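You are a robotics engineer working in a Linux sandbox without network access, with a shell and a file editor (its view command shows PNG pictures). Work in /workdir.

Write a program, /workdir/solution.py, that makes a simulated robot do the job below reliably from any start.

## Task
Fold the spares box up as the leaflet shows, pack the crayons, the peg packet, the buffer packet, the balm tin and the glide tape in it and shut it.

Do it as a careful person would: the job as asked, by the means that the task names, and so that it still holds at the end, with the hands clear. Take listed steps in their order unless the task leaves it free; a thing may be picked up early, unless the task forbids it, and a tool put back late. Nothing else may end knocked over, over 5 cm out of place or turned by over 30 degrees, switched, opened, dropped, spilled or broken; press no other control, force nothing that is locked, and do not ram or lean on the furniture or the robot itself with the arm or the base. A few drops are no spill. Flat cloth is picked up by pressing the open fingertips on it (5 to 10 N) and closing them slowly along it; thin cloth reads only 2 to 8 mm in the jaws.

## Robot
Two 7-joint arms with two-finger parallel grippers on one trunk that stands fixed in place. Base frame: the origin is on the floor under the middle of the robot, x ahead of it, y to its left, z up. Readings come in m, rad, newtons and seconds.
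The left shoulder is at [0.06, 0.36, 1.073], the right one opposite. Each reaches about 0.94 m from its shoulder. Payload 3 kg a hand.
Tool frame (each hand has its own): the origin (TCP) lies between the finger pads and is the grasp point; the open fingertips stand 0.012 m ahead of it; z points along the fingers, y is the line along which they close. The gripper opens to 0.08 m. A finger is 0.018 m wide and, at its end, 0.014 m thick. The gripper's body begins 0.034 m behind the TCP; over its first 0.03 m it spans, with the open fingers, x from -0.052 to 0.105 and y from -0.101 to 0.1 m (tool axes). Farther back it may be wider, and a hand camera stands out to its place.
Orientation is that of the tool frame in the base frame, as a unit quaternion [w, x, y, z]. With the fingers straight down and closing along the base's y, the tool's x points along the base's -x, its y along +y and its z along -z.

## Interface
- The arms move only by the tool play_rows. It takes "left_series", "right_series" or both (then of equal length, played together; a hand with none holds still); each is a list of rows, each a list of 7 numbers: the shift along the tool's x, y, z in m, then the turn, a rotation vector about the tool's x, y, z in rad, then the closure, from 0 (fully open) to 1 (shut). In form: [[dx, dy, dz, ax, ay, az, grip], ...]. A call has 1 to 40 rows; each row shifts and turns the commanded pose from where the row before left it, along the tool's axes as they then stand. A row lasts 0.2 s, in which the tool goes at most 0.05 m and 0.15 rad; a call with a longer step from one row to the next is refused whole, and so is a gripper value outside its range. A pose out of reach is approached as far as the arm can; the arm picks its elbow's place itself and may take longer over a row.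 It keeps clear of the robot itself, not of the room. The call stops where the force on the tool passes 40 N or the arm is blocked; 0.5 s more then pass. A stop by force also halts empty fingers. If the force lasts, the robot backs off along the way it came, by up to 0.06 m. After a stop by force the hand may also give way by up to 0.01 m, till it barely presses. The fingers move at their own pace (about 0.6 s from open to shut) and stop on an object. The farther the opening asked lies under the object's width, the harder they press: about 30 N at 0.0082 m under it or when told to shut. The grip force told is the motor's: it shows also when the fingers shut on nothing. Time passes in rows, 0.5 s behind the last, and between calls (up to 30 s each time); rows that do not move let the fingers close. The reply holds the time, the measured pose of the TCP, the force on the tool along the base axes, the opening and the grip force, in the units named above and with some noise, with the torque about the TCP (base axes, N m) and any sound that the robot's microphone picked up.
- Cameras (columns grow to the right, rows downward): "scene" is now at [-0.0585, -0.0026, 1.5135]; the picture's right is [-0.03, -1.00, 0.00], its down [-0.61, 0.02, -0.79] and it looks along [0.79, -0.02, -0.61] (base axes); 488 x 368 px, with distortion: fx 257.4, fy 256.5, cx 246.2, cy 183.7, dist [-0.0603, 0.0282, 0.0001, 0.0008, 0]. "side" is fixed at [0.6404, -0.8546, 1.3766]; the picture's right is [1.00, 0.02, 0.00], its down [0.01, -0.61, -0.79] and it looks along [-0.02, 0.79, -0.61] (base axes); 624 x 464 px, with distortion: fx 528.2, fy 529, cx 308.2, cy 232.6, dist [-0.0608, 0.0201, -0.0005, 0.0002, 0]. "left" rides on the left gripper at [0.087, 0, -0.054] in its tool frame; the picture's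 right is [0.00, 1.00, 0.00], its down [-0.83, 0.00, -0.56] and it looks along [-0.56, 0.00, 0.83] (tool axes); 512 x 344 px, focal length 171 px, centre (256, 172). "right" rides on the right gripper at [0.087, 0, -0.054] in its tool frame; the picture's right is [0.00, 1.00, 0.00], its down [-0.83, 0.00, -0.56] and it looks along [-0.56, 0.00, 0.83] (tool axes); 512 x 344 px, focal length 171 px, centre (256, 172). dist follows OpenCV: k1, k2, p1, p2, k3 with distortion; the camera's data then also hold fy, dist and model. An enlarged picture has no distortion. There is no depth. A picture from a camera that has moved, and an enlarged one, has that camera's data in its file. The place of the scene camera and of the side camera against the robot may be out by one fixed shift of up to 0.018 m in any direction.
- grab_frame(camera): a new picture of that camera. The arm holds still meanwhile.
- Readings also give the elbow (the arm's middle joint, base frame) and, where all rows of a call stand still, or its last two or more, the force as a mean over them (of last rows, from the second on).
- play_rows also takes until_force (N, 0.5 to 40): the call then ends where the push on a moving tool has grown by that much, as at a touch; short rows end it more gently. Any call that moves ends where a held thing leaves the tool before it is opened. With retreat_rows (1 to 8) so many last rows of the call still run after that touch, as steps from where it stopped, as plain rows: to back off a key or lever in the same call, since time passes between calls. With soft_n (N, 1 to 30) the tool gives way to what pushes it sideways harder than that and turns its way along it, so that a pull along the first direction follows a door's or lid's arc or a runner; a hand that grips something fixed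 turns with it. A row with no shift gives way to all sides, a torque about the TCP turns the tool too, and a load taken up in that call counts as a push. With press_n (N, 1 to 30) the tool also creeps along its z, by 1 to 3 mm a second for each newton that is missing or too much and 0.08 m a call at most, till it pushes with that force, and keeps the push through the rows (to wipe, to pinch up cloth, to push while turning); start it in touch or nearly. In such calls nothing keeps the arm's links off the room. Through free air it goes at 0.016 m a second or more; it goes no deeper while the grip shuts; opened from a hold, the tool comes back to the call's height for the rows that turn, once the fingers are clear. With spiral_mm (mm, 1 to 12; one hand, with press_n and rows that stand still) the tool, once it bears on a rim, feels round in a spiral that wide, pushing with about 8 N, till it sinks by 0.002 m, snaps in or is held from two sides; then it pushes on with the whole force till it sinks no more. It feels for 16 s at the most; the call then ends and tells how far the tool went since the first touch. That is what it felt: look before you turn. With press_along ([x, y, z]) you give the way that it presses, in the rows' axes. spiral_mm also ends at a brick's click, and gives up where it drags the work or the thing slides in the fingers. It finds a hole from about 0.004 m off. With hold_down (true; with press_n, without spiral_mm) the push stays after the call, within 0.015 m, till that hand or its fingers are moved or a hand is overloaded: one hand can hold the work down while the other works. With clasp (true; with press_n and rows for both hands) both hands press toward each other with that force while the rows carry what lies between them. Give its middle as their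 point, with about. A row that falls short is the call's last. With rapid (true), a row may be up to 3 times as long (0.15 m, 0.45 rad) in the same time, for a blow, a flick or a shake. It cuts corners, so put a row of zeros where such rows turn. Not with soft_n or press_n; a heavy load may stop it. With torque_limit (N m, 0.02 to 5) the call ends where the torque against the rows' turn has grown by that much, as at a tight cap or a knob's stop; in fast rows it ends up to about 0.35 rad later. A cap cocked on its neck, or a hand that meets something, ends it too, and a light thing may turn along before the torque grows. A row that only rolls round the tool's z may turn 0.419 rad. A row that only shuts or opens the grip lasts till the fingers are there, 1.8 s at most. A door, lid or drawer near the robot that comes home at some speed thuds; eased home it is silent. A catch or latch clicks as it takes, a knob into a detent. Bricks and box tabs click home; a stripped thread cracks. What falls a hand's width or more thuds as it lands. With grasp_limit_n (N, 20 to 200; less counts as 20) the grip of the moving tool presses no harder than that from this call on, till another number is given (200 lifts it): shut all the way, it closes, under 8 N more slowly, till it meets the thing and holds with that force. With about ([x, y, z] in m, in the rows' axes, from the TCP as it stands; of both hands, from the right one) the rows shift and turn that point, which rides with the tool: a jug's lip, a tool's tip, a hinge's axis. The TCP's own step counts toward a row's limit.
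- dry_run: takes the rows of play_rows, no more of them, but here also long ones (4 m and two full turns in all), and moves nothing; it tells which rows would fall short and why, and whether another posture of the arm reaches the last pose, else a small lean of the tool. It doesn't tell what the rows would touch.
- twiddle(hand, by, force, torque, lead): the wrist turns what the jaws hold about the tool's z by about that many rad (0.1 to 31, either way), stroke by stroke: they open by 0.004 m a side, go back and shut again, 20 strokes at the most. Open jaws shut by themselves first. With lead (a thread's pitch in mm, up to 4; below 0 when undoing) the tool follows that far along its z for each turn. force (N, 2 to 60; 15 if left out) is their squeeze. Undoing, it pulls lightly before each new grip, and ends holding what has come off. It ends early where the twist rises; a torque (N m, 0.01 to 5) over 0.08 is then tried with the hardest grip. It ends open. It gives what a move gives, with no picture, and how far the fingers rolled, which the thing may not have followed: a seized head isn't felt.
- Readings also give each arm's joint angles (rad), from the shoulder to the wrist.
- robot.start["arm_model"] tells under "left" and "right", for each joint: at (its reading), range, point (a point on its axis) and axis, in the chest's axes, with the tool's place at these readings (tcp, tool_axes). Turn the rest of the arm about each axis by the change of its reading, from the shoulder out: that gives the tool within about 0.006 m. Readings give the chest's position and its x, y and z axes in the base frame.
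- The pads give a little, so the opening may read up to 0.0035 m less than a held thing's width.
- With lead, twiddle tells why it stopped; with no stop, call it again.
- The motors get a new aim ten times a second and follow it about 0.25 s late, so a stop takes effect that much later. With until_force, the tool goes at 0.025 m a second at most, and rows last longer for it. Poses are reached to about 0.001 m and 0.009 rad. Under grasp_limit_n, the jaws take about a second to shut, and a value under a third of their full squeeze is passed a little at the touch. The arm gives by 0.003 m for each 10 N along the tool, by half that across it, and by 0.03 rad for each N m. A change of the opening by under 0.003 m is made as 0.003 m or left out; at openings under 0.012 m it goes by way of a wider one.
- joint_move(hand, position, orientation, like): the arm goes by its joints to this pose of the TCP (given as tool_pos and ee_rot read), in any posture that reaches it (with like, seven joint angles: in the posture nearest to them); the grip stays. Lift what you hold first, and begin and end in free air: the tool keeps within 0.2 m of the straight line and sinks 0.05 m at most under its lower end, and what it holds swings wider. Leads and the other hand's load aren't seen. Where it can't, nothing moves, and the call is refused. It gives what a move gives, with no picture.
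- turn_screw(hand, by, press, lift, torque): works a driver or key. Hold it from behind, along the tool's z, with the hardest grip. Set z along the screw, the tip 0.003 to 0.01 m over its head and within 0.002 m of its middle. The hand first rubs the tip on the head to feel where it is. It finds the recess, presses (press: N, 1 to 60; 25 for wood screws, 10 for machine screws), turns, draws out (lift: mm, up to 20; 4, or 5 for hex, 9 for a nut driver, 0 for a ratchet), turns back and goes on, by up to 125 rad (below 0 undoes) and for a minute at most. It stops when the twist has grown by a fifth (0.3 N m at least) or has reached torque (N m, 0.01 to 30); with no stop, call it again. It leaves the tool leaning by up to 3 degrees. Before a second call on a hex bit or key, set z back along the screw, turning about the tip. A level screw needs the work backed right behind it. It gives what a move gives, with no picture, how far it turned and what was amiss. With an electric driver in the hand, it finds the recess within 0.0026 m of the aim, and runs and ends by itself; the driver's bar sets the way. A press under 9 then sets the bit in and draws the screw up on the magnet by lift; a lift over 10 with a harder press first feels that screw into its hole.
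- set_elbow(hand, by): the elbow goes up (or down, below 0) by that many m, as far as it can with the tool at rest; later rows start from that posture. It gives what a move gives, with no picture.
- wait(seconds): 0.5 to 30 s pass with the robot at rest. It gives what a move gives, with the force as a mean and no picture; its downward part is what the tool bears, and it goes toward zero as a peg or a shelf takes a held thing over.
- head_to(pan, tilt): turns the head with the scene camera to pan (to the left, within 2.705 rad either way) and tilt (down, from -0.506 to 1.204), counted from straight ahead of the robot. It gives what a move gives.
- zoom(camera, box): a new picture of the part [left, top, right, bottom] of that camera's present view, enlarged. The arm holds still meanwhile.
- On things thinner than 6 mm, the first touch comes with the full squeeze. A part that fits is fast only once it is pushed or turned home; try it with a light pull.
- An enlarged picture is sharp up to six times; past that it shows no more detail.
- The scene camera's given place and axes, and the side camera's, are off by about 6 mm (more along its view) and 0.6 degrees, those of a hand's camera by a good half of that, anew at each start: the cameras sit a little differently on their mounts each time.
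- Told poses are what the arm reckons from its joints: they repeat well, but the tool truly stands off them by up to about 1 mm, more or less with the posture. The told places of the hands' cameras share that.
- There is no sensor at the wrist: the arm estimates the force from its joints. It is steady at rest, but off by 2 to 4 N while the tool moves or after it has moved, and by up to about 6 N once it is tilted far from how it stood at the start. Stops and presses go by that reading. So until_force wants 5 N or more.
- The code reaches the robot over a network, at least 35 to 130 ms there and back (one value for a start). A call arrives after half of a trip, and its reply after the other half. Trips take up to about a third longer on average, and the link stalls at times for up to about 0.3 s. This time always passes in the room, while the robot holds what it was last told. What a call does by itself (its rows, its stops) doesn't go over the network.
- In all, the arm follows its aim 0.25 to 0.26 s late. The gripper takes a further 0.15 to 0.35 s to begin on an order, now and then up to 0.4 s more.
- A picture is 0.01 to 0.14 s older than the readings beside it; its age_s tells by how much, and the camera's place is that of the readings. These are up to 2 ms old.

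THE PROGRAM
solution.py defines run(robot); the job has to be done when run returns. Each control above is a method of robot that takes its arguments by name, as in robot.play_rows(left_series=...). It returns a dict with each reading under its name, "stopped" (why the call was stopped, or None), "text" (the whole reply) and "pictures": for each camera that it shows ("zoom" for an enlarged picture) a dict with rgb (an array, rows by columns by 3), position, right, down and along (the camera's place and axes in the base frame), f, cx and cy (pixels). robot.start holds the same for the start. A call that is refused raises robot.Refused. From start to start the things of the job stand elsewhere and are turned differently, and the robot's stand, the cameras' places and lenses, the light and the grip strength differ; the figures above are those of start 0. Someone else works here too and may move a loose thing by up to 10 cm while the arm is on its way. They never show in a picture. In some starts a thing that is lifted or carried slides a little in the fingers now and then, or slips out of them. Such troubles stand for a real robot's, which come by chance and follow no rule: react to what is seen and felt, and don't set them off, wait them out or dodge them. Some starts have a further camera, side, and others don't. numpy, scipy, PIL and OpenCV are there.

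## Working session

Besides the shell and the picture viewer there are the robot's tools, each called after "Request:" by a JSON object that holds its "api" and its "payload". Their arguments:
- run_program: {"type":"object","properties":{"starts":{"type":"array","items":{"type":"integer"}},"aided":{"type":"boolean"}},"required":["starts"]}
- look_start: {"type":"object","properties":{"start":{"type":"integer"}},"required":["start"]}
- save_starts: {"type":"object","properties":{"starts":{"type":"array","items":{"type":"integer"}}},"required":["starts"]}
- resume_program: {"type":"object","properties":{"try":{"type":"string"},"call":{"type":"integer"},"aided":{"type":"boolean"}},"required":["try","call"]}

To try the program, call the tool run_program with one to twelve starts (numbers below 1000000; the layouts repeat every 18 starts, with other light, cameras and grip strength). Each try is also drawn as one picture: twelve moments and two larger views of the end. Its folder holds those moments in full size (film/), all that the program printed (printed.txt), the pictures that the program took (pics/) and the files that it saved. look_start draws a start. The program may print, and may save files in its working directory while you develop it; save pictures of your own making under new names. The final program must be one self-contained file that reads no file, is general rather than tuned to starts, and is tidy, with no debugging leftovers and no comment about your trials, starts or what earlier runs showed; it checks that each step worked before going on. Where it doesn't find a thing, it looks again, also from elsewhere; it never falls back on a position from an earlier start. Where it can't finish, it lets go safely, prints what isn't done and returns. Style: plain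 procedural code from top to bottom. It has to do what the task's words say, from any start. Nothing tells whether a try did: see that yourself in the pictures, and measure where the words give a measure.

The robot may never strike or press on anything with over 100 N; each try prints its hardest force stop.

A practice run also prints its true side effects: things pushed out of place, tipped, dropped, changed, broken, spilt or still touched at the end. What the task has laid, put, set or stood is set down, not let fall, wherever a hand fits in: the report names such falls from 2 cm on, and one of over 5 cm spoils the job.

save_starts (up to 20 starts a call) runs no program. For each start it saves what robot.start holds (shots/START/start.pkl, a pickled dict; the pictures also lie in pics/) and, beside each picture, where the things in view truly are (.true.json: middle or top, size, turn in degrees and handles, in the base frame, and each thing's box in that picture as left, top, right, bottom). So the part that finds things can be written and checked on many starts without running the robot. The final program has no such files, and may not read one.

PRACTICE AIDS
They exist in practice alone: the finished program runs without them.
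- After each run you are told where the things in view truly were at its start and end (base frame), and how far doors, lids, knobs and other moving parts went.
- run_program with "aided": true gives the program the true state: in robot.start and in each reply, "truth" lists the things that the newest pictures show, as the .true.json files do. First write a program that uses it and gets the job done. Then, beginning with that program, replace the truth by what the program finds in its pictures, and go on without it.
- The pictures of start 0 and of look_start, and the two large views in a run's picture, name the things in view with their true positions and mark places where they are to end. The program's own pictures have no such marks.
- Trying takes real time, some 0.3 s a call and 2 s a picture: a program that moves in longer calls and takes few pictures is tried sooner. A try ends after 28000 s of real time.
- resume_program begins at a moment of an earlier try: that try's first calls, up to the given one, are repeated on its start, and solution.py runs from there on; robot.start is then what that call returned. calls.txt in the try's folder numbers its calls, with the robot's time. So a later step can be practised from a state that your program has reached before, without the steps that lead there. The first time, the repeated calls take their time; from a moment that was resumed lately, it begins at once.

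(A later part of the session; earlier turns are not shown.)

```bash
cd /workdir && cat src/c_see.py
```

```text
# ---------------------------------------------------------------- seeing

def outline_marks():
    """Points along the rims of all panels: panel number, place, outward normal, and whether the rim is cut."""
    marks = []
    for number, (name, (_, corners)) in enumerate(PANELS.items()):
        corners = np.array(corners, float)
        creases = [np.array(c[:2], float) for n, (parent, c) in PANELS.items() if parent and name in (n, parent)]
        for a, b in zip(corners, np.roll(corners, -1, axis=0)):
            along, length = unit(b - a), np.linalg.norm(b - a)
            normal = along[::-1] * [1, -1]
            normal *= np.sign(normal @ (a - corners.mean(axis=0)))
            cut = not any(np.abs((crease - a) @ normal).max() < 0.5 for crease in creases)
            marks += [(number, *a + d * along, 0, *normal, 0, cut) for d in np.arange(4, length - 3, 4)]
    marks = np.array(marks)
    return marks[:, 0].astype(int), marks[:, 1:4], marks[:, 4:7], marks[:, 7] > 0


MARK_PANEL, MARK_PLACE, MARK_NORMAL, MARK_CUT = outline_marks()


def panel_frames(state):
    """For each panel the turn and shift that take it from the flat blank to where it stands."""
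    frames = {}
    for name, (parent, corners) in PANELS.items():
        if parent is None:
            frames[name] = rotation([0, 0, state['yaw']]), np.array([state['x'], state['y'], state['table'] + 1.5])
            continue
        a, b, c = np.c_[corners[:3], np.zeros(3)]
        fold = rotation(unit(b - a) * np.sign(np.cross(b - a, c - a)[2]) * state[name])
        turn, shift = frames[parent]
        frames[name] = turn @ fold, shift + turn @ (a - fold @ a)
    return np.array([f[0] for f in frames.values()]), np.array([f[1] for f in frames.values()])


def picture(hand):
    """A picture of the hand's camera, with a measure of teal that is naught on wood, grey and black."""
    view = dict(arm['robot'].grab_frame(camera=hand)['pictures'][hand], hand=hand)
    return analysed(view)


def analysed(view):
    view['smooth'] = cv2.GaussianBlur(np.asarray(view['rgb'], np.float32), (0, 0), 0.7)
    red, green, blue = cv2.split(view['smooth'])
    view['teal'] = 3 * green - 2 * red - blue
    view['purity'] = np.where((blue > red) & (blue > 0.7 * green), view['teal'] / (green + 8), 0)
    return view


def camera(view, state):
    axes = np.array([view['right'], view['down'], view['along']])
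    error = np.array([state[k] for k in MOUNT[view['hand']]])
    return 1000 * np.array(view['position']) + error[:3] @ axes, rotation(error[3:]) @ axes


def project(view, state, points):
    eye, axes = camera(view, state)
    local = (points - eye) @ axes.T
    return local[..., :2] / np.maximum(local[..., 2:], 1) * view['f'] + [view['cx'], view['cy']]


def sample(image, pixels, outside=np.nan):
    return map_coordinates(image, [pixels[..., 1], pixels[..., 0]], order=1, cval=outside)


def rim_points(view, state, frames):
    """Where the teal ends at each mark, the way out of the panel as the camera sees it, and the rim's seen width."""
    turns, shifts = frames[0][MARK_PANEL], frames[1][MARK_PANEL]
    points = np.einsum('nij,nj->ni', turns, MARK_PLACE) + shifts
    normal, face = np.einsum('nij,nj->ni', turns, MARK_NORMAL), turns[:, :, 2]
    toward = unit(camera(view, state)[0] - points)
    facing, edge_on = (toward * face).sum(1, keepdims=True), (toward * normal).sum(1, keepdims=True)
    out = unit(normal * np.abs(facing) - face * np.sign(facing) * edge_on)
    points += 1.5 * np.where(MARK_CUT[:, None], face * np.sign(facing), out)
    return points, out, np.abs(facing[:, 0]), 3 * edge_on[:, 0]


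def covered(eye, points, frames):
    """For each point and each panel: how far the panel lies before it on the line of sight (NaN if off that line)."""
    ahead = []
    for turn, shift, (_, corners) in zip(*frames, PANELS.values()):
        begin, ray = (eye - shift) @ turn, (points - eye) @ turn
        part = -begin[2] / np.where(np.abs(ray[:, 2]) < 1e-6, 1e-6, ray[:, 2])
        offset = (begin + part[:, None] * ray)[:, None, :2] - corners
        edges = np.roll(corners, -1, axis=0) - corners
        sides = edges[:, 0] * offset[..., 1] - edges[:, 1] * offset[..., 0]
        inside = ((sides > 0).all(axis=1) | (sides < 0).all(axis=1)) & (part > 0)
        ahead.append(np.where(inside, (1 - part) * np.linalg.norm(ray, axis=1), np.nan))
    return np.array(ahead).T


def visible_rims(view, state):
    """The marks at which this camera should see teal end: their numbers, pixels and outward directions."""
    frames, eye = panel_frames(state), camera(view, state)[0]
    points, out, facing, rim = rim_points(view, state, frames)
    hidden = (covered(eye, points - 2 * out, frames) > 2.5).any(axis=1)
    backed = np.isfinite(covered(eye, points - 4 * out, frames)).any(axis=1)
    clear = np.isnan(covered(eye, points + 4 * out, frames)).all(axis=1)
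    pixels = project(view, state, points)
    along = np.cross(out, unit(eye - points))
    way = unit(project(view, state, points + along) - pixels)[:, ::-1] * [1, -1]
    way *= np.sign(((project(view, state, points + out) - pixels) * way).sum(axis=1))[:, None]
    framed = ((pixels > 6) & (pixels < np.array(view['teal'].shape[::-1]) - 7)).all(axis=1)
    numbers = np.flatnonzero(framed & ~hidden & backed & (clear | MARK_CUT & (rim > 2)))
    return numbers, pixels[numbers], way[numbers]


def find_rims(view, state, reach):
    """The visible marks, whether teal ends within `reach` pixels of each, where it does, and the outward way."""
    numbers, pixels, way = visible_rims(view, state)
    steps = np.arange(-reach - 2, reach + 2.1, 0.5)
    line = pixels[:, None] + steps[:, None] * way[:, None]
    teal, purity = sample(view['teal'], line), sample(view['purity'], line)
    drop = np.nan_to_num(teal[:, 2:-6] - teal[:, 6:-2])
    inner, outer = np.fmax(purity[:, :-8], purity[:, 2:-6]), np.fmin(purity[:, 8:], purity[:, 6:-2])
    merit = drop * ((inner > 0.5) & (outer < 0.72 * inner) & (drop > 8)) / (1 + (steps[4:-4] / reach) ** 2)
    rows, best = np.arange(len(numbers)), merit.argmax(axis=1)
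    middle = np.clip(best, 1, drop.shape[1] - 2)
    before, peak, after = (drop[rows, middle + k] for k in (-1, 0, 1))
    offset = steps[4 + middle] + np.clip(0.25 * (after - before) / np.maximum(2 * peak - before - after, 0.1), -1, 1)
    return numbers, merit[rows, best] > 0, pixels + offset[:, None] * way, way


def fit(views, spread, reaches=(8, 5, 3, 2)):
    """Refine the values of `world` that are named in `spread` (name: how far it may be out) on the card's rims."""
    names = list(spread)
    guess, sigma = np.array([world[k] for k in names]), np.array(list(spread.values()))

    def misfit(values):
        state = {**world, **dict(zip(names, values))}
        frames = panel_frames(state)
        return np.concatenate([(values - guess) / sigma] + [
            ((project(view, state, rim_points(view, state, frames)[0][numbers]) - pixels) * way).sum(axis=1)[found]
            for view, (numbers, found, pixels, way) in zip(views, rims)])

    for reach in reaches:
        rims = [find_rims(view, world, reach) for view in views]
        best = least_squares(misfit, [world[k] for k in names], loss='cauchy', f_scale=reach / 4, max_nfev=15)
        world.update(zip(names, best.x))


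def support(views, state, names=tuple(PANELS)):
    """How many of these panels' marks are seen where they should be, and how many should be seen."""
    wanted = [list(PANELS).index(name) for name in names]
    rims = [find_rims(view, state, 1.5) for view in views]
    found = np.concatenate([found[np.isin(MARK_PANEL[numbers], wanted)] for numbers, found, _, _ in rims])
    return found.sum(), max(len(found), 1)


def search_box(views, span, turn):
    """Try places up to `span` mm and `turn` degrees from the one believed, and take the best."""
    steps = np.arange(-span, span + 1, 7)
    grid = np.array([(x, y, 0) for x in steps for y in steps])
    centre, best = np.array([world['x'], world['y'], 0]), (-np.inf,)
    for yaw in world['yaw'] + np.arange(-turn, turn + 1, 4):
        state, score = {**world, 'yaw': yaw}, 0
        for view in views:
            numbers = visible_rims(view, state)[0][::4]
            points, out = (v[numbers] for v in rim_points(view, state, panel_frames(state))[:2])
            teal = (view['purity'] > 0.5).astype(np.float32)
            for offset in (-7, 7):
                pixels = project(view, state, points + offset * out + grid[:, None])
                score = score - np.sign(offset) * sample(teal, pixels, 0.5).sum(axis=1) / max(len(numbers), 1)
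        best = max(best, (score.max(), *(centre + grid[score.argmax()])[:2], yaw))
    world.update(x=best[1], y=best[2], yaw=best[3])


def viewpoints(raised=0):
    """A picture from each hand, from over the two ends of the box."""
    for hand in HANDS[::-1]:
        rise(hand)
    for hand, y in (('right', -140), ('left', 240)):
        hover(hand, [min(world['x'], 620) + 50, world['y'] + y, world['table'] + 220 + raised, -12, 0, 0, 80])
    return [picture(hand) for hand in HANDS]


def survey(*moved):
    """Find the box again, and the angles of the named creases, which may be anywhere."""
    for raised in (0, 50):
        views = viewpoints(raised)
        if locate(views, moved):
            return views
    raise Failed('the box is not seen as it should be')


def stray_area(views, state):
    """How many pixels are teal where the box should not be, or not teal where it should be."""
    frames, total = panel_frames(state), 0
    for view in views:
        drawn = np.zeros(view['purity'].shape, np.uint8)
        for turn, shift, (_, corners) in zip(*frames, PANELS.values()):
            cv2.fillConvexPoly(drawn, project(view, state, corners @ turn.T[:2] + shift).round().astype(np.int32), 1)
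        total += np.count_nonzero(drawn != (view['purity'] > 0.5))
    return total


def search_crease(views, name):
    """Try all angles of a crease, and take the best."""
    carried = [name] + [n for n, (parent, _) in PANELS.items() if parent == name]

    def merit(angle):
        found, expected = support(views, {**world, name: angle}, carried)
        return found - 0.4 * expected - stray_area(views, {**world, name: angle}) / 40 - abs(angle - world[name]) / 15

    world[name] = max(np.arange(-9, 130, 3.0), key=merit)


def locate(views, moved=()):
    """Fit the box to these views; search farther round if they don't bear the fit out."""
    place = {'x': 20, 'y': 20, 'yaw': 10}
    believed = dict(world)
    for span in (0, 126):
        if span:
            search_box(views, span, 32)
        fit(views, place, (8, 5, 3))
        for name in moved * len(moved):
            search_crease(views, name)
        fast = LOCKED if world['latched'] else ('wall top', 'inner wall')
        standing = [name for name in PANELS if (abs(world[name]) > 10 or name in moved) and name not in fast]
        fit(views, {**place, **{name: 3 for name in standing}}, (3, 2, 2))
        found, expected = support(views, world)
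        if found > 0.65 * expected:
            return True
        world.update(believed)
    return False


def approach(hand, q, posture=None):
    """Go to the place over pose q, and make sure from there that the box is still where it was seen."""
    hover(hand, q, posture=posture)
    check_box(hand)


def check_box(hand):
    found, expected = support([picture(hand)], world)
    if expected > 60 and found < 0.3 * expected:
        raise Failed('the box is not where it was')


def calibrate():
    """Find the flat blank, and from several views of it the errors of the two camera mounts."""
    views = viewpoints(30)
    search_box(views, 210, 44)
    fit(views, {'x': 20, 'y': 20, 'yaw': 10})
    middle, table = world['y'] + 75, world['table']
    for hand in HANDS:
        park(OTHER[hand])
        s = SIDE[hand]
        for q in ([660, middle, table + 170, -15, 0, 0], [640, middle + 40 * s, table + 230, 0, 15 * s, -90 * s],
                  [640, middle, table + 200, 15, 0, -170 * s], [670, middle + 130 * s, table + 130, -8, 0, 0]):
            hover(hand, [*q, 80], table + 120)
            views.append(picture(hand))
    mounts = {key: 3 if k < 3 else 0.3 for hand in HANDS for k, key in enumerate(MOUNT[hand])}
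    fit(views, {'x': 20, 'y': 20, 'yaw': 10, **mounts}, (10, 6, 3, 2, 2))
    if any(found < 0.55 * expected for found, expected in (support([view], world) for view in views)):
        raise Failed('the views of the blank do not agree')


def find_edge(views):
    """The table's near edge: its x abreast of the box, and its turn."""
    xs, ys = np.arange(400, 720.0), world['y'] + np.arange(-330, 480, 6.0)
    ground = np.stack([*np.meshgrid(xs, ys), np.full((len(ys), len(xs)), world['table'])], axis=-1)
    points = []
    for view in views:
        red, _, blue = (sample(c, project(view, world, ground)) for c in cv2.split(view['smooth']))
        wood = np.nan_to_num(red - blue)
        step = cv2.filter2D(wood, -1, np.r_[-np.ones(8), 0, np.ones(8)][None] / 8)
        best = step.argmax(axis=1)
        rows = np.arange(len(ys))
        good = (step[rows, best] > 20) & (np.abs(red - blue)[rows, np.maximum(best - 8, 0)] < 25)
        points += list(zip(xs[best[good]], ys[good] - world['y']))
    if len(points) < 40:
        raise Failed("the table's edge is not seen")
    x, y = np.array(points).T
    line = least_squares(lambda p: p[0] + p[1] * y / 100 - x, [np.median(x), 0], loss='cauchy').x
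    world.update({'edge': line[0], 'edge y': world['y'], 'edge turn': -np.degrees(np.arctan(line[1] / 100))})


def prism(name, x, y, yaw, foot):
    """The corners of a thing that lies at this place."""
    size, round_ = THINGS[name][:2]
    turns = np.arange(0, 360, 15)
    ring = np.c_[cos(turns), sin(turns)] if round_ else np.array([(1, 1), (1, -1), (-1, -1), (-1, 1)])
    ring = ring * size[:2] / 2 @ rotation([0, 0, yaw])[:2, :2].T + [x, y]
    return np.vstack([np.c_[ring, np.full(len(ring), z)] for z in (foot, foot + size[2])])


def colours(view, name):
    """Masks of a picture: the thing's own colour, what would suit the thing or its label, and what is unlike wood."""
    ground = [(x, y, world['table']) for x in range(580, 900, 10) for y in range(-560, 560, 10)]
    wood = np.array([sample(c, project(view, world, np.array(ground))) for c in cv2.split(view['smooth'])]).T
    wood = np.median(wood[wood[:, 0] > 1.12 * wood[:, 2]], axis=0)
    balanced = np.float32(view['smooth'] * WOOD * wood.mean() / wood)
    hue, saturation, value = cv2.split(cv2.cvtColor(balanced / 255, cv2.COLOR_RGB2HSV))
    (first, last), least = THINGS[name][2:4]
    off_hue = np.abs((hue - (first + last) / 2 + 180) % 360 - 180) - (last - first) / 2
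    own = (off_hue < 0) & (saturation > least) & (value > 0.1)
    card = (hue > 160) & (hue < 202) & (saturation > 0.3)
    suits = own | ~card & ((off_hue < 35) | (saturation < 0.3) & (value > 0.2))
    tint = (balanced + 3) / (balanced.mean(axis=2, keepdims=True) + 3)
    unlike = np.clip(2 * np.linalg.norm(tint - WOOD, axis=2) / np.linalg.norm(WOOD - 1) - 0.7, own, 1)
    return own, np.float32(suits), np.float32(unlike)


def contrast(view, mask, corners, blur=1):
    """How much higher the mask is just inside the outline of these corners than just outside it."""
    hull = cv2.convexHull(project(view, world, corners).astype(np.float32))[:, 0]
    edges = np.roll(hull, -1, axis=0) - hull
    rim = hull + np.linspace(0.06, 0.94, 8)[:, None, None] * edges
    out = unit(edges)[:, ::-1] * [1, -1]
    reach = blur * np.sqrt(cv2.contourArea(hull)) * np.array([0.025, 0.06, 0.13])[:, None, None, None] * out
    step = sample(mask, rim - reach, 0.5) - sample(mask, rim + reach, 0.5)
    return np.average(step.mean(axis=(0, 1)), weights=np.linalg.norm(edges, axis=1))


def in_box_frame(points):
    return (np.array(points)[..., :2] - [world['x'], world['y']]) @ rotation([0, 0, world['yaw']])[:2, :2]


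def foot_at(spot):
    """The height of what a thing lies on: the card or the table."""
    X, Y = in_box_frame(spot)
    return world['table'] + (3 if abs(X) < 96 and -86 < Y < 300 else 0)


def find_thing(view, name):
    """The x, y and yaw of a thing, from the outline that fits best round a patch of its colour; None if it isn't seen."""
    size, round_ = THINGS[name][:2]
    own, suits, unlike_wood = colours(view, name)
    count, blobs = cv2.connectedComponents(cv2.dilate(own.astype(np.uint8), np.ones((5, 5), np.uint8)))
    eye, axes = camera(view, world)
    patches, found = [], []
    for k in range(1, count):
        pixels = np.argwhere(own & (blobs == k))[:, ::-1]
        ray = np.r_[(pixels.mean(axis=0) - [view['cx'], view['cy']]) / view['f'], 1] @ axes
        depth = (world['table'] + size[2] - eye[2]) / min(ray[2], -1e-3)
        spot, area = eye + depth * ray, len(pixels) * (depth / view['f']) ** 2
        if depth < 600 and 430 < spot[0] < 1060 and 30 < area < 6000:
            patches.append((area, *spot[:2]))
    for _, *spot in sorted(patches)[-6:]:
        foot = foot_at(spot)
        mask = suits if foot > world['table'] else suits * unlike_wood

        def misfit(p, blur=1):
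            return -contrast(view, mask, prism(name, *p, foot), blur)

        steps = np.arange(-5, 6) * size[0] / 10
        tries = [(spot[0] + x, spot[1] + y, yaw) for x in steps for y in steps for yaw in range(0, 1 if round_ else 180, 20)]
        for guess in sorted(tries, key=lambda p: misfit(p, 2))[:3]:
            simplex = guess + np.vstack([np.zeros(3), np.diag([4, 4, 8])])
            best = minimize(misfit, guess, method='Nelder-Mead', options={'initial_simplex': simplex, 'xatol': 0.1})
            found.append((best.fun, *best.x))
    return np.array(min(found)[1:]) if found and min(found)[0] < -0.48 else None
```

```bash
cd /workdir && cat src/e_pack.py src/dev.py; cat B; cat R; cat M; cat N; cat w/seat0.py; cat w/tt.py
```

```text
# ---------------------------------------------------------------- packing

def look_for(name):
    """Where a thing lies: on the table at either end of the box, or in the box."""
    ends = [('left', 690, 400), ('right', 690, -250)][::1 if THINGS[name][4][1] > 0 else -1]
    for height in (240, 190, 300):
        for hand, x, y in [ends[0], ('right', world['x'] + 30, 0), ('left', world['x'] + 90, 190), ends[1]]:
            park(OTHER[hand])
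            hover(hand, [x, world['y'] + y, world['table'] + height, -10, 0, 0, 80])
            spot = find_thing(picture(hand), name)
            if spot is not None:
                return spot
    raise Failed(f'the {name} is not seen')


def take(hand, name, spot, grasp):
    """Look at a thing from close by till it is seen at rest, grip it as `grasp` says for its place, and lift it a little."""
    hover(hand, shifted(grasp(spot), z=140))
    for _ in range(4):
        go(hand, shifted(grasp(spot), z=70))
        before, spot = spot, find_thing(picture(hand), name)
        if spot is None or np.linalg.norm((spot - before)[:2]) > 40:
            raise Failed(f'the {name} is not where it was')
        if np.linalg.norm((spot - before)[:2]) < 6:
            break
    go(hand, shifted(grasp(spot), z=24))
    go(hand, grasp(spot), step=5, until_force=10)
    if arm['reply']['stopped']:
        raise Failed(f'the fingers have met something beside the {name}')
    grip(hand, 0, grasp_limit_n=20)
    if np.abs(measured(hand)[6] + 1 - np.array(THINGS[name][0])).min() > 6:
        raise Failed(f'the {name} is not in the jaws')
    go(hand, shifted(arm[hand], z=28), step=10)


def set_down(hand, pose):
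    """Lower what the hand holds till it touches, and let go only if that is at about the right height."""
    go(hand, shifted(pose, z=max(arm[hand][2] - pose[2], 25)), step=20)
    go(hand, pose, step=4, until_force=7)
    if measured(hand)[2] > pose[2] + 12:
        raise Failed('something is in the way of setting it down')
    grip(hand, measured(hand)[6] + 7)
    go(hand, shifted(arm[hand], z=70), step=10)


def grasp_pose(spot, turn, lean, offset, opening):
    """Fingers beside a thing, `offset` from its middle in the direction `turn`, and leaning that way."""
    way = np.array([cos(turn), sin(turn)])
    q = np.array([0, 0, 0, *lean * way, turn, min(opening, 80)])
    q[:3] = [*spot[:2] + offset * way, foot_at(spot) + 12.5] - 7 * tool_axes(q)[:, 2]
    return q


def from_shoulder(hand, spot):
    """How far off a place is for this arm, and in which direction."""
    x, y = spot[:2] - [60, 360 * SIDE[hand]]
    return np.hypot(x, y), np.degrees(np.arctan2(y, x))


def fetch(hand, name, spot):
    """Take a thing that is too far off for an upright hand with a leaning one, and set it down nearer."""
    size, round_ = THINGS[name][:2]

    def grasp(place):
        distance, outward = from_shoulder(hand, place)
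        pitch = 90 if size[0] < 70 else 180
        turn = outward if round_ else outward + (place[2] - outward + pitch / 2) % pitch - pitch / 2
        camera_up = SIDE[hand] * (turn - outward) > -25
        q = grasp_pose(place, turn, 20 if not camera_up else 38 if distance < 875 else 42, min(886 - distance, 0), 80)
        q[5] -= 180 * SIDE[hand] * camera_up
        return q

    def room(place):
        return min([110] + [np.linalg.norm(place - s[:2]) for n, s in world['things'].items() if n != name])

    place = max((np.array([x, SIDE[hand] * y]) for x in (760, 700, 640) for y in (340, 410, 480)), key=room)
    take(hand, name, spot, grasp)
    set_down(hand, np.r_[place, arm[hand][2] - 27.5, arm[hand][3:]])


def put(hand, name, spot):
    """Carry a thing to its place in the box; if it can't be set down there, bring it back."""
    size, round_, _, _, (X, Y, yaw, offset) = THINGS[name]
    yaw *= -SIDE[hand]

    def grasp(place):
        return grasp_pose(place, yaw if round_ else yaw + (place[2] - yaw + 90) % 180 - 90, 0, offset, size[1] + 20)

    take(hand, name, spot, grasp)
    source = shifted(arm[hand], z=-28)
    slot = at([X + offset * cos(yaw), Y + offset * sin(yaw), 11], yaw=yaw)
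    inland = np.r_[at([45, Y, 11])[:3], slot[3:]]
    try:
        go(hand, shifted(source, z=64), step=15)
        go(hand, shifted(inland, z=60), shifted(slot, z=60), step=25)
        check_box(hand)
        set_down(hand, slot)
    except Failed:
        wait(1)
        if measured(hand)[6] > 12:
            go(hand, shifted(arm[hand], z=slot[2] + 60 - arm[hand][2]), step=10)
            set_down(hand, source)
        raise


def well_placed(name, spot):
    """Whether a thing lies near its own place, and clear of where the wings and the flap come down."""
    if spot is None:
        return False
    X, Y = in_box_frame(prism(name, *spot, 0)).T
    return np.linalg.norm(in_box_frame(spot) - THINGS[name][4][:2]) < 14 and np.abs(X).max() < 89 and Y.min() > -66


def pack(name):
    spot, dropped = look_for(name), False
    for _ in range(8):
        if well_placed(name, spot) and not dropped:
            world['things'].pop(name, None)
            return
        hand = 'left' if spot[1] > world['y'] + 130 else 'right'
        park(OTHER[hand])
        try:
            far_off = from_shoulder(hand, spot)[0] > 775 or spot[0] > 815
            (fetch if far_off else put)(hand, name, spot)
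            rise(hand)
            spot, dropped = find_thing(picture(hand), name), False
        except Failed as why:
            print(f'Broke off while packing the {name}: {why}')
            back_off()
            survey()
            spot, dropped = None, True
        if spot is None:
            spot = look_for(name)
    raise Failed(f'the {name} is not in the box')


def pack_box():
    """Pack all things; then look at them together, and see to any that is not in its place."""
    missing = list(THINGS)
    for _ in range(2):
        for name in missing:
            pack(name)
        views = survey()
        missing = [name for name in THINGS if not any(well_placed(name, find_thing(view, name)) for view in views)]


# ---------------------------------------------------------------- shutting

def on_lid(back, lid, radius, lean, X=0, roll=0):
    """Shut fingers on the lid, `radius` from its crease; back wall and lid stand at these angles from flat."""
    along, normal = np.array([0, cos(lid), sin(lid)]), np.array([0, sin(lid), -cos(lid)])
    point = np.array([X, 86.5 + 51 * cos(back), 1.5 + 51 * sin(back)]) + radius * along
    tilt = 180 - lid + lean
    corner = 9 * abs(sin(tilt)) * normal + 9 * np.sign(tilt) * (1 - abs(cos(tilt))) * along
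    return at(point + 1.5 * normal + corner, (roll, lean), -90)


def shut_lid():
    """Swing the lid over with the left hand; the right one holds the box, then tucks the flap in."""
    def guide(Y, height):
        return at([0, Y, height], (0, 40), 90, 60, (-9, 0, 12))

    def lifting(angle):
        return bearing(np.array([-overhang(290) - 24, 86.5, 1.5]), (0, 1), angle, 203 - 0.35 * angle, (16, -40), -90)

    approach('right', guide(-86, 150))
    go('right', guide(-86, 75))
    go('right', guide(-86, 52), step=3)
    outside = shifted(lifting(0), y=35, z=-10)
    approach('left', outside)
    go('left', shifted(outside, z=50), outside, step=30)
    go('left', shifted(lifting(0), z=-10), step=6)
    go('left', *map(lifting, np.linspace(0, 40, 6)), step=10)
    go('left', on_lid(50, 55, 145, -45, -50, 8), on_lid(65, 70, 140, -50, -25), on_lid(80, 88, 135, -50),
       on_lid(90, 105, 125, -48), on_lid(90, 120, 110, -45), on_lid(90, 135, 92, -37), on_lid(90, 150, 76, -28), step=8)
    go('right', guide(-92, 64), guide(-104, 75), step=5)
    go('left', on_lid(90, 156, 72, -24), on_lid(90, 162, 70, -22), step=4)
    go('right', guide(-88, 75), guide(-72, 74), step=3)
    play({'left': [on_lid(90, 168, 70, -22)], 'right': [guide(-74, 70)]}, step=2)
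    go('right', guide(-100, 75), guide(-130, 150), step=20)
    go('left', *[on_lid(90, a, 70, -22) for a in (174, 180, 186)], step=3)
    wait(8)
    go('left', shifted(arm['left'], z=15), step=3)
    rise('left')
    world.update({'back wall': 88, 'lid': 91, 'flap': 89})


def push_back(inside=125):
    """Push the shut box back onto the table."""
    park('left')
    start = at([-122, 0, 22], opening=80)
    approach('right', start)
    go('right', shifted(start, z=60), start, step=20)
    finish = at([inside - overhang() - 107, 0, 22], opening=80)
    go('right', finish, step=6)
    go('right', shifted(finish, x=-15))
    world['x'] += inside - overhang()


def shut_box():
    work('shutting the lid', shut_lid, 0, ['back wall', 'lid'], lambda: world['back wall'] + world['lid'] > 172)
    work('pushing the box back', push_back, 0, [], lambda: overhang() > 105)


def run(robot):
    arm.update(robot=robot, reply=robot.start, clicks=0, left=np.zeros(7), right=np.zeros(7))
    arm.update({hand: measured(hand) for hand in HANDS})
    world.update({key: 0 for key in [*PANELS, *MOUNT['left'], *MOUNT['right']]}, x=680, y=-100, yaw=0, table=740,
                 latched=False)
    try:
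        calibrate()
        views = survey()
        find_edge(views)
        world['things'] = {name: spot for view in views for name in THINGS
                           if (spot := find_thing(view, name)) is not None}
        world['lane'] = free_lane()
        fold_box()
        pack_box()
        shut_box()
    except (Failed, robot.Refused) as why:
        back_off()
        print(f'Not done: {why}')

# ================= dev =================
import pickle, time, traceback
np.set_printoptions(precision=1,suppress=True,linewidth=220)
LOG=open('log.txt','w'); D={'n':0,'T':{},'k':0}
def log(*a): print(*a,file=LOG,flush=True)
print_=print
def print(*a,**k):
    if 'file' in k: print_(*a,**k)
    else: print_(*a); log('PRINT',*a)
TN={'left side':'near side','right side':'far side','left front ear':'near front ear','right front ear':'far front ear','left back ear':'near back ear','right back ear':'far back ear','lid flap':'flap','left lid wing':'near wing','right lid wing':'far wing'}
SH={'near side':'sN','far side':'sF','near front ear':'eNf','far front ear':'eFf','near back ear':'eNb','far back ear':'eFb','front wall':'h1','wall top':'h2','inner wall':'h3','back wall':'h4','lid':'h5','flap':'fl','near wing':'wN','far wing':'wF'}
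def true_state():
    T=D['T']
    if 'spares box' not in T: return None
    b=T['spares box'][1]; st=dict(world,x=b['centre'][0]*1000,y=b['centre'][1]*1000,yaw=b['yaw']); piv=[]
    for k,(n,t) in T.items():
        m=k.replace('spares box ',''); m=TN.get(m,m)
        if m in SH:
            st[m]=t['now']
            if n>=D['n']-2: piv.append((m,np.array(t['pivot'][:2])*1000))
    def res(p):
        F=panel_frames(dict(st,x=p[0],y=p[1],yaw=p[2])); r=[p[:2]-np.array(b['centre'][:2])*1000,[(p[2]-b['yaw'])*.7]]
        for m,q in piv:
            i=list(PANELS).index(m); c=np.r_[np.mean(PANELS[m][1][:2],0),0]
            if 'wing' in m: c[1]=219.3
            if 'ear' in m: c[0]=np.sign(c[0])*122.9
            r.append((F[0][i]@c+F[1][i])[:2]-q)
        return np.concatenate(r)
    st['x'],st['y'],st['yaw']=least_squares(res,[st['x'],st['y'],st['yaw']],loss='soft_l1').x
    return st
def dump_world(): return {k:({n:p.round(1).tolist() for n,p in v.items()} if k=='things' else round(float(v),3)) for k,v in world.items()}
class Spy:
    def __init__(s,r): s.r=r; s.start=r.start; s.Refused=r.Refused
    def __getattr__(s,n):
        def f(**k):
            try: r=getattr(s.r,n)(**k)
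            except s.Refused as e: D['n']+=1; log(f"#{D['n']} REFUSED {n} {e}",k if n=='joint_move' else ''); raise
            D['n']+=1
            for t in r.get('truth',[]): D['T'][t['name']]=(D['n'],t)
            if n in('play_rows','joint_move','wait'):
                extra=[l[:200] for l in r['text'].split('\n') if l and not l.startswith(('left_','right_','time_s','chest','head pan','left joints','right joints','stops so far'))]
                F={h[0]:np.round(r[h+'_ft_force']) for h in HANDS}; hs=[h for h in HANDS if h+'_series' in k or k.get('hand')==h]
                fr=[x.name for x in traceback.extract_stack() if x.name not in('f','play','go','<lambda>','work','run','<module>','fold_box','_run_code','_run_module_as_main','dev_run')][-2:]
                A=' '.join(f"{SH[m]}{t['now']:.0f}" for t in r.get('truth',[]) for m in [TN.get(t['name'][11:],t['name'][11:])] if m in SH and abs(t['now']-D.get(m,0))>2)
                for t in r.get('truth',[]):
                    m=TN.get(t['name'][11:],t['name'][11:])
                    if m in SH and abs(t['now']-D.get(m,0))>2: D[m]=t['now']
                log(f"{'!' if extra or r['stopped'] else '.'}#{D['n']}",'>'.join(fr),*[f"{h[0].upper()} z{r[h+'_tool_pos'][2]*1000-752:.1f} w{r[h+'_width']*1000:.1f} q{np.round(np.degrees(r[h+'_joint angles'])).astype(int)}" for h in hs],'F',F['l'],F['r'],A,*extra)
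            return r
        return f
_locate=locate
def locate(views,moved=()):
    before=dict(world); t0=time.process_time(); ok=_locate(views,moved); st=true_state(); D['k']+=1
    pickle.dump(dict(views=[{k:v for k,v in w.items() if k not in('smooth','teal','purity')} for w in views],before=before,moved=moved,true=st,things={k:v[1] for k,v in D['T'].items() if k in THINGS}),open(f"view{D['k']:02d}_{D['n']}.pkl",'wb'))
    f,e=support(views,world)
    s=f"SEE #{D['n']} {ok} {f}/{e} {time.process_time()-t0:.0f}s "+str(np.array([world[k] for k in('x','y','yaw')]))
    if st:
        s+=' err'+str(np.array([world[k]-st[k] for k in('x','y','yaw')]))+' '+' '.join(f"{SH[m]}={st[m]:.0f}"+(f"({world[m]-st[m]:+.0f})" if abs(world[m]-st[m])>2.5 else '') for m in SH if abs(st[m])>2.5 or abs(world[m])>2.5)
        if USE_TRUTH is True: world.update(st); ok=True
    else: s+=' '+' '.join(f"{SH[m]}={world[m]:.0f}" for m in SH if abs(world[m])>2.5)
    log(s+(f" in={overhang():.0f}" if 'edge' in world else '')); return ok
_find_thing=find_thing
def find_thing(view,name,*a,**k):
    p=_find_thing(view,name,*a,**k); t=D['T'].get(name); D['k']+=1
    if 'dump' in D: pickle.dump(dict(view={k:v for k,v in view.items() if k not in('smooth','teal','purity')},name=name,world=dict(world),true=t and t[1]),open(f"thing{D['k']:02d}_{D['n']}.pkl",'wb'))
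    if t:
        q=np.array([*np.array(t[1]['centre'][:2])*1000,t[1]['yaw']])
        if 'dump' in D: log('THING',name,q,None if p is None else np.r_[p[:2]-q[:2],(p[2]-q[2]+90)%180-90])
        if t[0]>=D['n']-1 and (USE_TRUTH is True or USE_TRUTH and p is None and 'dump' in D): return q
    elif 'dump' in D: log('THING',name,p)
    return p
_check_box=check_box
def check_box(hand):
    global support
    s=support
    def spy(*a):
        r=s(*a); log('CHECK',hand,traceback.extract_stack()[-5].name,*r); return r
    support=spy
    try: _check_box(hand)
    finally: support=s
_work=work
def skip(what):
    if 'from' in D and D['from'] in what: del D['from']
    return 'from' in D
def work(what,*a):
    if skip(what): return
    log(f"STEP {what} #{D['n']} STATE",repr((dump_world(),{h:arm[h].round(2).tolist() for h in HANDS}))); _work(what,*a)
_pack=pack
def pack(name):
    if skip('pack '+name): return
    D['dump']=1; log(f"STEP pack {name} #{D['n']} STATE",repr((dump_world(),{h:arm[h].round(2).tolist() for h in HANDS}))); return _pack(name)
_run=run
def run(robot):
    _run(Spy(robot)); log('END',{k:(np.array(v[1]['centre'])*1000,v[1]['tilt']) for k,v in D['T'].items() if k in THINGS})
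#!/bin/bash
# B truth|half|vis|final
cd /workdir; cat src/a_head.py src/b_move.py src/c_see.py src/d_fold.py src/e_pack.py > solution.py
[ $1 = final ] && exit
cat src/dev.py >> solution.py
case $1 in truth) echo "USE_TRUTH=True";; half) echo "USE_TRUTH=1";; *) echo "USE_TRUTH=False";; esac >> solution.py
#!/usr/bin/env python3
# R run step-pattern truth|vis 'code'  : build a solution that resumes at that STEP
import sys,re,subprocess,textwrap
run,pat,mode=sys.argv[1:4]; code=sys.argv[4] if len(sys.argv)>4 else sys.stdin.read()
l=[l for l in open(f'/workdir/runs/{run}/log.txt') if l.startswith('STEP') and re.search(pat,l.split('STATE')[0])][0]
if code=='rest': code=f"D['from']={pat!r}\nfold_box(); pack_box(); shut_box()"
n=int(re.search(r'#(\d+)',l)[1]); st=l.split('STATE')[1].strip()
subprocess.run(['/workdir/B',mode])
open('/workdir/solution.py','a').write(f'''
def mark(what): log(f"STEP {{what}} #{{D['n']}} STATE",repr((dump_world(),{{h:arm[h].round(2).tolist() for h in HANDS}})))
def dev_run():
{textwrap.indent(textwrap.dedent(code).strip(),'    ')}
def run(robot):
    w,a={st}
    D['n']={n}; world.update(w); world.setdefault('latched',w['inner wall']>90); world['things']={{k:np.array(v) for k,v in w.get('things',{{}}).items()}}; arm.update({{h:np.array(a[h]) for h in a}},robot=Spy(robot),clicks=0,reply=robot.start)
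    for t in robot.start.get('truth',[]): D['T'][t['name']]=(D['n'],t)
    try: dev_run()
    except Failed as e: log('FAILED',e)
''')
print(run,n)
#!/bin/bash
# summary of the latest run(s): M [pattern] [width]
n=$(ls runs | sort | tail -1 | cut -d_ -f1)
for d in runs/${n}_*; do echo "== $d"; grep -v '^\.' $d/log.txt | sed -e 's/ STATE.*//' -e 's/  */ /g' -e 's/the force on the tool passed its limit/F/' -e 's/; the commanded pose.*//' | grep -E "${1:-.}" | cut -c1-${2:-230}; done
#!/bin/bash
# N run from to [width]: per-call details
sed -e 's/ STATE.*//' -e 's/  */ /g' -e 's/the force on the tool passed its limit/F/' -e 's/; the commanded pose.*//' -e 's/\[ /[/g' -e 's/\. / /g' -e 's/\.\]/]/g' runs/$1/log.txt | awk -v a=$2 -v b=$3 '{ if (match($0,/#[0-9]+/)) n=substr($0,RSTART+1,RLENGTH-1)+0; if (n>=a && n<=b) print }' | grep -v viewpoints | cut -c1-${4:-170}
arm.update({h:measured(h) for h in HANDS}); D['n']=357
def ang(): return ' '.join(f"{SH[k]}={D['T']['spares box '+k][1]['now']:.1f}" for k in('front wall','wall top','inner wall'))
def N(tag,*poses,**o):
    go('right',*poses,**{'until_force':40,**o}); log('A',tag,np.round(measured('right')[[2,6]]-[752,0],1),np.round(force('right')),round(force('left')[2]),ang(),'CLICK' if arm['clicks'] else '', 'STOP' if arm['reply']['stopped'] else '')
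    return arm['clicks']>1
N('free',astride(12,0,9.5,0),*[astride(12,0,9.5,15)]*4)
if force('left')[2]<10: go('left',shifted(arm['left'],z=-6,opening=80),step=2)
import pickle,glob,sys,time,numpy as np,cv2
np.set_printoptions(precision=1,suppress=True)
src=open('/workdir/src/c_see.py').read(); k=src.rindex("    return np.array(min(found)")
exec(open('/workdir/src/a_head.py').read()+src[:k]+"    return (np.array(min(found)[1:]),-min(found)[0]) if found else (None,0)\n")
R={}; seen=set()
def test(tag,v,name,t,kind):
    q=np.r_[np.array(t['centre'][:2])*1000,t['yaw']]; foot=t['centre'][2]*1000-t['size'][2]*500
    P=project(v,world,prism(name,*q,foot)); inside=((P>2)&(P<[510,342])).all()
    p,s=find_thing(v,name); e=np.inf if p is None else np.linalg.norm(p[:2]-q[:2])
    if foot>741.5: kind='box'
    if not inside or kind=='far':
        if e>12 and s>0.3: print('FALSE',tag,name,p,round(s,2),'inside' if inside else '')
        if not inside: return
    a=0 if p is None or THINGS[name][1] else abs((p[2]-q[2]+90)%180-90)
    R.setdefault((kind,name),[]).append((e,s,a))
    if kind!='far' and (e>5 or s<.6): print(tag,name,kind,round(e,1),round(s,2))
for f in sorted(sum([glob.glob('/workdir/runs/'+a+'/thing*.pkl') for a in sys.argv[1:]],[])):
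    d=pickle.load(open(f,'rb')); key=(f.split('/')[-2],f.split('_')[-1],d['name'])
    if not d['true'] or key in seen: continue
    seen.add(key); v=analysed(d['view']); world.update(d['world']); test(f[14:],v,d['name'],d['true'],'near' if v['position'][2]<.93 else 'look')
for f in sorted(sum([glob.glob('/workdir/runs/'+a+'/view0[12]*.pkl') for a in sys.argv[1:]],[])):
    d=pickle.load(open(f,'rb')); world.update(d['before'])
    for v in d['views']:
        v=analysed(v)
        for n,t in d['things'].items(): test(f[14:]+v['hand'],v,n,t,'far')
for k in sorted(R):
    r=np.array(R[k]); ok=r[:,0]<12; print(k,f"{ok.sum()}/{len(r)}",*([f"err {r[ok,0].mean():.1f} max {r[ok,0].max():.1f} ang {r[ok,2].max():.0f} score min {r[ok,1].min():.2f}"] if ok.any() else []))
```

```bash
cd /workdir && ls runs | tail -30 | tr '\n' ' '; echo; grep -n "STEP" runs/082_start17/log.txt | cut -c1-80; ./N 082_start17 335 375 200 | sed 's/q\[[^]]*\]//g'
```

```text
061_start2 062_start4 063_start4 064_start4 065_start0 065_start10 065_start17 065_start3 066_start3 067_start0 068_start0 069_start0 070_start0 070_start10 070_start17 070_start3 071_start17 072_start17 073_start17 074_start17 075_start17 076_start17 077_start17 078_start17 079_start3 080_start3 081_start3 082_start17 083_start17 084_start17 
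1:STEP lifting the front wall #262 STATE ({'floor': 0.0, 'front wall': 0.0, 'wal
41:STEP rolling the front wall in #303 STATE ({'floor': 0.0, 'front wall': 46.34
264:STEP folding the back ears #527 STATE ({'floor': 0.0, 'front wall': 93.0, 'w
265:STEP folding the far wing #527 STATE ({'floor': 0.0, 'front wall': 93.0, 'wa
294:STEP folding the near wing #556 STATE ({'floor': 0.0, 'front wall': 93.0, 'w
323:STEP folding the flap #585 STATE ({'floor': 0.0, 'front wall': 93.0, 'wall t
366:STEP pack crayons #629 STATE ({'floor': 0.0, 'front wall': 93.0, 'wall top':
387:STEP pack peg packet #649 STATE ({'floor': 0.0, 'front wall': 93.0, 'wall to
408:STEP pack buffer packet #669 STATE ({'floor': 0.0, 'front wall': 93.0, 'wall
429:STEP pack balm tin #689 STATE ({'floor': 0.0, 'front wall': 93.0, 'wall top'
450:STEP pack glide tape #709 STATE ({'floor': 0.0, 'front wall': 93.0, 'wall to
502:STEP shutting the lid #752 STATE ({'floor': 0.0, 'front wall': 93.0, 'wall t
530:STEP pushing the box back #780 STATE ({'floor': 0.0, 'front wall': 93.0, 'wa
.#335 seat_tabs>nudge R z13.1 w9.2  F [0 1 21] [-4 -2 21] 
.#336 seat_tabs>nudge R z11.4 w9.2  F [0 1 21] [-6 -1 23] sF92
!#337 seat_tabs>nudge R z9.9 w9.2  F [2 -2 5] [1 -1 4] stopped in row 1 (right hand): F at 40 N (the readings are from after the stop)
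.#338 seat_tabs>nudge L z46.3 w80.0  F [5 -2 22] [-0 -1 5] 
!#339 seat_tabs>nudge R z10.0 w9.2  F [-1 -1 7] [0 2 -1] stopped in row 7 (right hand): the force on the tool changed by as much as was asked
.#340 seat_tabs>nudge L z46.2 w80.0  F [5 -2 21] [-1 2 -1] 
!#341 seat_tabs>nudge R z10.0 w9.2  F [1 -1 5] [1 1 -1] stopped in row 7 (right hand): the force on the tool changed by as much as was asked
.#342 seat_tabs>nudge L z46.1 w80.0  F [3 -3 21] [1 0 -1] 
!#343 seat_tabs>nudge R z10.1 w9.2  F [-0 -1 5] [2 1 -1] stopped in row 6 (right hand): the force on the tool changed by as much as was asked
.#344 seat_tabs>nudge L z46.2 w80.0  F [3 -0 21] [2 2 -1] 
!#345 seat_tabs>nudge R z10.1 w9.2  F [-1 0 5] [0 1 -1] stopped in row 7 (right hand): the force on the tool changed by as much as was asked
.#346 seat_tabs>nudge L z46.1 w79.8  F [4 -1 22] [-1 1 -2] 
.#347 seat_tabs>nudge R z11.8 w13.6  F [0 0 21] [2 1 -1] h3104
.#348 seat_tabs>nudge R z12.2 w9.2  F [-0 1 21] [1 -2 -1] h3110
.#349 seat_tabs>nudge R z11.1 w9.2  F [1 -1 20] [1 -2 -1] 
.#350 seat_tabs>nudge R z12.1 w9.2  F [-1 3 23] [2 -3 -1] eNb87 eFb89
.#351 seat_tabs>nudge R z11.2 w9.2  F [-0 1 22] [-1 -3 7] 
.#352 seat_tabs>nudge R z11.1 w9.2  F [0 1 22] [-4 -4 13] 
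.#353 seat_tabs>nudge R z11.1 w9.2  F [0 2 22] [-6 -4 18] 
.#354 seat_tabs>nudge R z11.1 w9.2  F [1 2 22] [-8 -5 23] 
.#355 seat_tabs>nudge R z10.8 w9.2  F [1 2 22] [-10 -6 26] 
.#356 seat_tabs>nudge R z10.1 w9.2  F [0 2 22] [-8 -6 30] 
.#357 seat_tabs>nudge R z10.1 w9.2  F [1 3 21] [-10 -6 33] 
.#358 seat_tabs>nudge R z11.3 w15.6  F [-1 2 23] [-0 3 -1] h3103
.#359 seat_tabs>nudge R z11.6 w9.2  F [-0 0 22] [1 2 -2] h3110
.#360 seat_tabs>nudge R z11.5 w9.2  F [-0 -0 23] [-1 0 -0] 
.#361 seat_tabs>nudge R z11.8 w9.2  F [-1 3 23] [3 2 0] 
.#362 seat_tabs>nudge R z11.5 w9.2  F [0 1 22] [-1 0 12] 
.#363 seat_tabs>nudge R z11.5 w9.2  F [1 1 22] [-3 -0 17] 
.#364 seat_tabs>nudge R z11.5 w9.2  F [1 1 22] [-5 -1 22] 
.#365 seat_tabs>nudge R z11.4 w9.2  F [1 3 21] [-7 -2 26] 
.#366 seat_tabs>nudge R z11.3 w9.2  F [1 2 21] [-9 -2 31] 
.#367 seat_tabs>nudge R z10.3 w9.2  F [2 2 21] [-10 -3 32] 
.#368 seat_tabs>nudge R z11.8 w15.6  F [0 2 22] [1 3 -0] h3104
.#369 seat_tabs>nudge R z12.0 w9.2  F [0 1 21] [2 0 1] h3110
.#370 seat_tabs>nudge R z11.6 w9.2  F [1 -1 21] [-0 -1 2] 
.#371 seat_tabs>nudge R z12.0 w9.2  F [-1 2 22] [1 -1 -0] 
.#372 seat_tabs>nudge R z11.6 w9.2  F [0 0 21] [-4 -3 10] 
.#373 seat_tabs>nudge R z11.6 w9.2  F [1 1 21] [-5 -3 15] 
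.#374 seat_tabs>nudge R z11.6 w9.2  F [1 1 21] [-7 -4 20] 
.#375 seat_tabs>nudge R z11.6 w9.2  F [1 1 21] [-9 -5 25] 
```

```bash
cd /workdir && for d in runs/070_*; do echo == $d; grep -E "seat_tabs|roll_front" $d/log.txt | sed -e 's/q\[[^]]*\]//g' -e 's/  */ /g' -e 's/\[ /[/g' -e 's/\. / /g' -e 's/\.\]/]/g' | cut -c1-150 | tail -n +4; done
```

```text
== runs/070_start0
.#274 roll_front_wall>hold L z47.3 w78.2 F [0 -0 12] [1 -2 0] 
.#275 roll_front_wall>hold L z46.7 w77.8 F [2 -1 14] [1 -2 0] 
CHECK right roll_front_wall 227 289
.#279 roll_front_wall R z46.7 w34.0 F [-0 1 15] [0 -2 2] 
.#280 roll_front_wall R z87.1 w33.8 F [0 2 15] [-1 -3 1] h182
.#281 roll_front_wall R z55.6 w33.5 F [1 0 14] [-4 -6 8] h269 h313 h190 eFf90
.#282 roll_front_wall R z15.0 w34.3 F [0 1 14] [0 2 4] h348 h299
.#283 seat_tabs>nudge R z12.5 w26.6 F [0 0 14] [0 2 4] h358
.#284 seat_tabs>nudge R z12.5 w24.6 F [0 0 14] [-1 3 0] h362
.#285 seat_tabs>nudge R z12.7 w21.8 F [0 -0 13] [-0 3 2] h373 h289
.#286 seat_tabs>nudge R z13.6 w17.2 F [-0 1 13] [-1 -2 3] h391 h277 eFb82 eNb81
.#287 seat_tabs>nudge R z13.6 w9.2 F [-1 1 13] [-2 -6 5] h3110 h270
.#288 seat_tabs>nudge R z13.1 w9.4 F [-2 2 14] [1 -2 3] h3102 h278
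.#289 seat_tabs>nudge R z13.1 w9.4 F [-1 1 13] [-4 -3 15] 
.#290 seat_tabs>nudge R z13.0 w9.4 F [-1 1 13] [-6 -4 19] 
.#291 seat_tabs>nudge R z12.9 w9.4 F [-0 1 13] [-7 -5 24] 
!#292 seat_tabs>nudge R z12.2 w9.4 F [-0 0 13] [-7 -5 25] h280 heard: click, click
.#293 roll_front_wall L z47.0 w78.4 F [-0 2 12] [-7 -5 25] eFb99 eNb97
.#294 roll_front_wall L z57.9 w79.8 F [-0 -1 -1] [-7 -4 25] eNb86 eFb87
.#295 roll_front_wall R z12.5 w30.4 F [0 -1 -1] [0 -1 -0] h398
.#296 roll_front_wall R z70.1 w30.4 F [0 -1 -1] [-1 -2 -2] 
== runs/070_start10
.#274 roll_front_wall>hold L z46.6 w78.3 F [-2 1 14] [-1 1 1] sF90 sN92
.#275 roll_front_wall>hold L z46.1 w78.0 F [-1 -0 16] [-1 1 1] 
CHECK right roll_front_wall 212 303
.#279 roll_front_wall R z47.0 w33.9 F [-2 1 17] [-2 2 -1] 
.#280 roll_front_wall R z86.3 w33.9 F [-1 2 15] [-2 0 1] h182
.#281 roll_front_wall R z55.6 w33.6 F [-0 2 15] [-2 -2 6] h268 h312 h190 eNf90
.#282 roll_front_wall R z15.4 w34.2 F [-1 2 16] [-0 3 3] h348 h298
.#283 seat_tabs>nudge R z12.7 w26.4 F [-1 1 16] [-1 2 4] h358
.#284 seat_tabs>nudge R z12.7 w24.0 F [-1 1 16] [-0 6 3] h363
.#285 seat_tabs>nudge R z12.9 w21.6 F [-1 0 16] [2 6 3] h373 h290 eNb81
.#286 seat_tabs>nudge R z13.6 w18.6 F [-3 3 17] [-2 -0 6] h386 h280 eFb81
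.#287 seat_tabs>nudge R z13.8 w14.4 F [-1 2 16] [-2 -1 5] h3101 h271
.#288 seat_tabs>nudge R z13.6 w9.3 F [-3 3 17] [-2 -2 5] h3109
.#289 seat_tabs>nudge R z13.2 w9.3 F [-2 3 17] [0 -0 4] h3103 h277
.#290 seat_tabs>nudge R z13.2 w9.3 F [-1 2 16] [-3 -2 13] 
.#291 seat_tabs>nudge R z13.1 w9.3 F [-1 2 16] [-6 -2 19] 
.#292 seat_tabs>nudge R z12.8 w9.3 F [-0 2 16] [-8 -3 24] 
!#293 seat_tabs>nudge R z12.5 w9.3 F [-0 2 16] [-8 -4 26] h3100 h280 heard: click, click
.#294 roll_front_wall L z46.4 w78.3 F [0 3 15] [-8 -3 25] eNb97 eFb98
.#295 roll_front_wall L z57.0 w80.1 F [-0 -1 0] [-8 -3 26] eNb86 eFb87
.#296 roll_front_wall R z12.3 w30.3 F [-1 -1 1] [1 2 -0] h393 h286
.#297 roll_front_wall R z70.6 w30.3 F [-1 -1 1] [1 2 0] sN89
== runs/070_start17
.#310 roll_front_wall>hold L z46.5 w78.0 F [-1 1 14] [1 0 -2] 
.#311 roll_front_wall>hold L z46.0 w77.7 F [-1 0 16] [1 0 -2] 
CHECK right roll_front_wall 197 304
.#315 roll_front_wall R z46.5 w34.0 F [0 2 16] [-1 3 -1] eNb84
.#316 roll_front_wall R z87.1 w33.8 F [-0 4 16] [2 -0 -1] eFb84 h182
.#317 roll_front_wall R z55.2 w33.4 F [1 2 15] [-2 -2 5] h269 h313 h190
.#318 roll_front_wall R z15.2 w34.3 F [-0 3 16] [2 3 4] h348 h298
.#319 seat_tabs>nudge R z13.0 w28.1 F [-0 3 16] [1 3 2] h357
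.#320 seat_tabs>nudge R z12.2 w24.8 F [-0 2 16] [1 4 1] h362
.#321 seat_tabs>nudge R z12.7 w23.0 F [-0 1 16] [0 6 0] h369 h292
.#322 seat_tabs>nudge R z13.3 w19.1 F [-0 3 14] [-3 -1 3] h385 h281 eNb81 eFb81
.#323 seat_tabs>nudge R z13.5 w15.4 F [1 2 17] [-1 -2 2] h398 h273
.#324 seat_tabs>nudge R z13.4 w12.4 F [0 2 18] [0 -3 4] h3105 h270
.#325 seat_tabs>nudge R z12.9 w9.2 F [1 2 17] [-1 -1 4] h3109
!#326 seat_tabs>nudge R z12.5 w9.4 F [1 4 17] [-2 -3 -1] h3101 h280 heard: click, click
.#327 roll_front_wall L z46.2 w78.2 F [-1 0 16] [-1 -3 -0] eNb99 eFb99
.#328 roll_front_wall L z57.5 w80.0 F [0 2 1] [1 1 -2] eNb86 eFb86
.#329 roll_front_wall R z12.7 w30.4 F [0 2 1] [1 0 -2] 
.#330 roll_front_wall R z71.1 w30.4 F [0 1 1] [1 1 -1] 
== runs/070_start3
.#274 roll_front_wall>hold L z46.3 w78.5 F [1 0 14] [-1 2 -0] 
.#275 roll_front_wall>hold L z45.9 w78.0 F [0 -0 16] [-1 2 -0] sN91
CHECK right roll_front_wall 197 301
.#279 roll_front_wall R z46.7 w35.0 F [-0 1 16] [0 0 1] 
.#280 roll_front_wall R z87.4 w34.8 F [-1 3 16] [0 -1 -0] h182
.#281 roll_front_wall R z55.4 w34.8 F [-0 1 16] [-1 -3 6] h269 h312 h190 eNf90
.#282 roll_front_wall R z15.8 w33.1 F [-0 1 16] [-0 0 7] h349 h298
.#283 seat_tabs>nudge R z13.6 w28.1 F [-1 1 16] [-0 3 3] h356
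.#284 seat_tabs>nudge R z12.5 w24.5 F [-1 1 16] [0 5 1] h362 eNb84 eFb84
.#285 seat_tabs>nudge R z13.0 w22.1 F [-1 0 16] [-0 9 1] h372 h290
.#286 seat_tabs>nudge R z14.0 w17.0 F [-1 1 17] [-0 -1 4] h392 h277 sF91
.#287 seat_tabs>nudge R z13.7 w10.1 F [-0 2 15] [-2 -2 4] h3109 h269
!#288 seat_tabs>nudge R z13.0 w9.4 F [-1 2 17] [-1 -0 4] h3101 h280 heard: click, click
.#289 roll_front_wall L z45.8 w78.5 F [-1 2 16] [-0 0 2] eNb99 eFb99
.#290 roll_front_wall L z56.8 w79.7 F [-1 1 -1] [-1 1 3] eNb86 eFb87
.#291 roll_front_wall R z12.6 w30.5 F [-0 1 -1] [-0 1 0] 
.#292 roll_front_wall R z70.4 w30.5 F [-0 1 -1] [-0 1 -1] 
```

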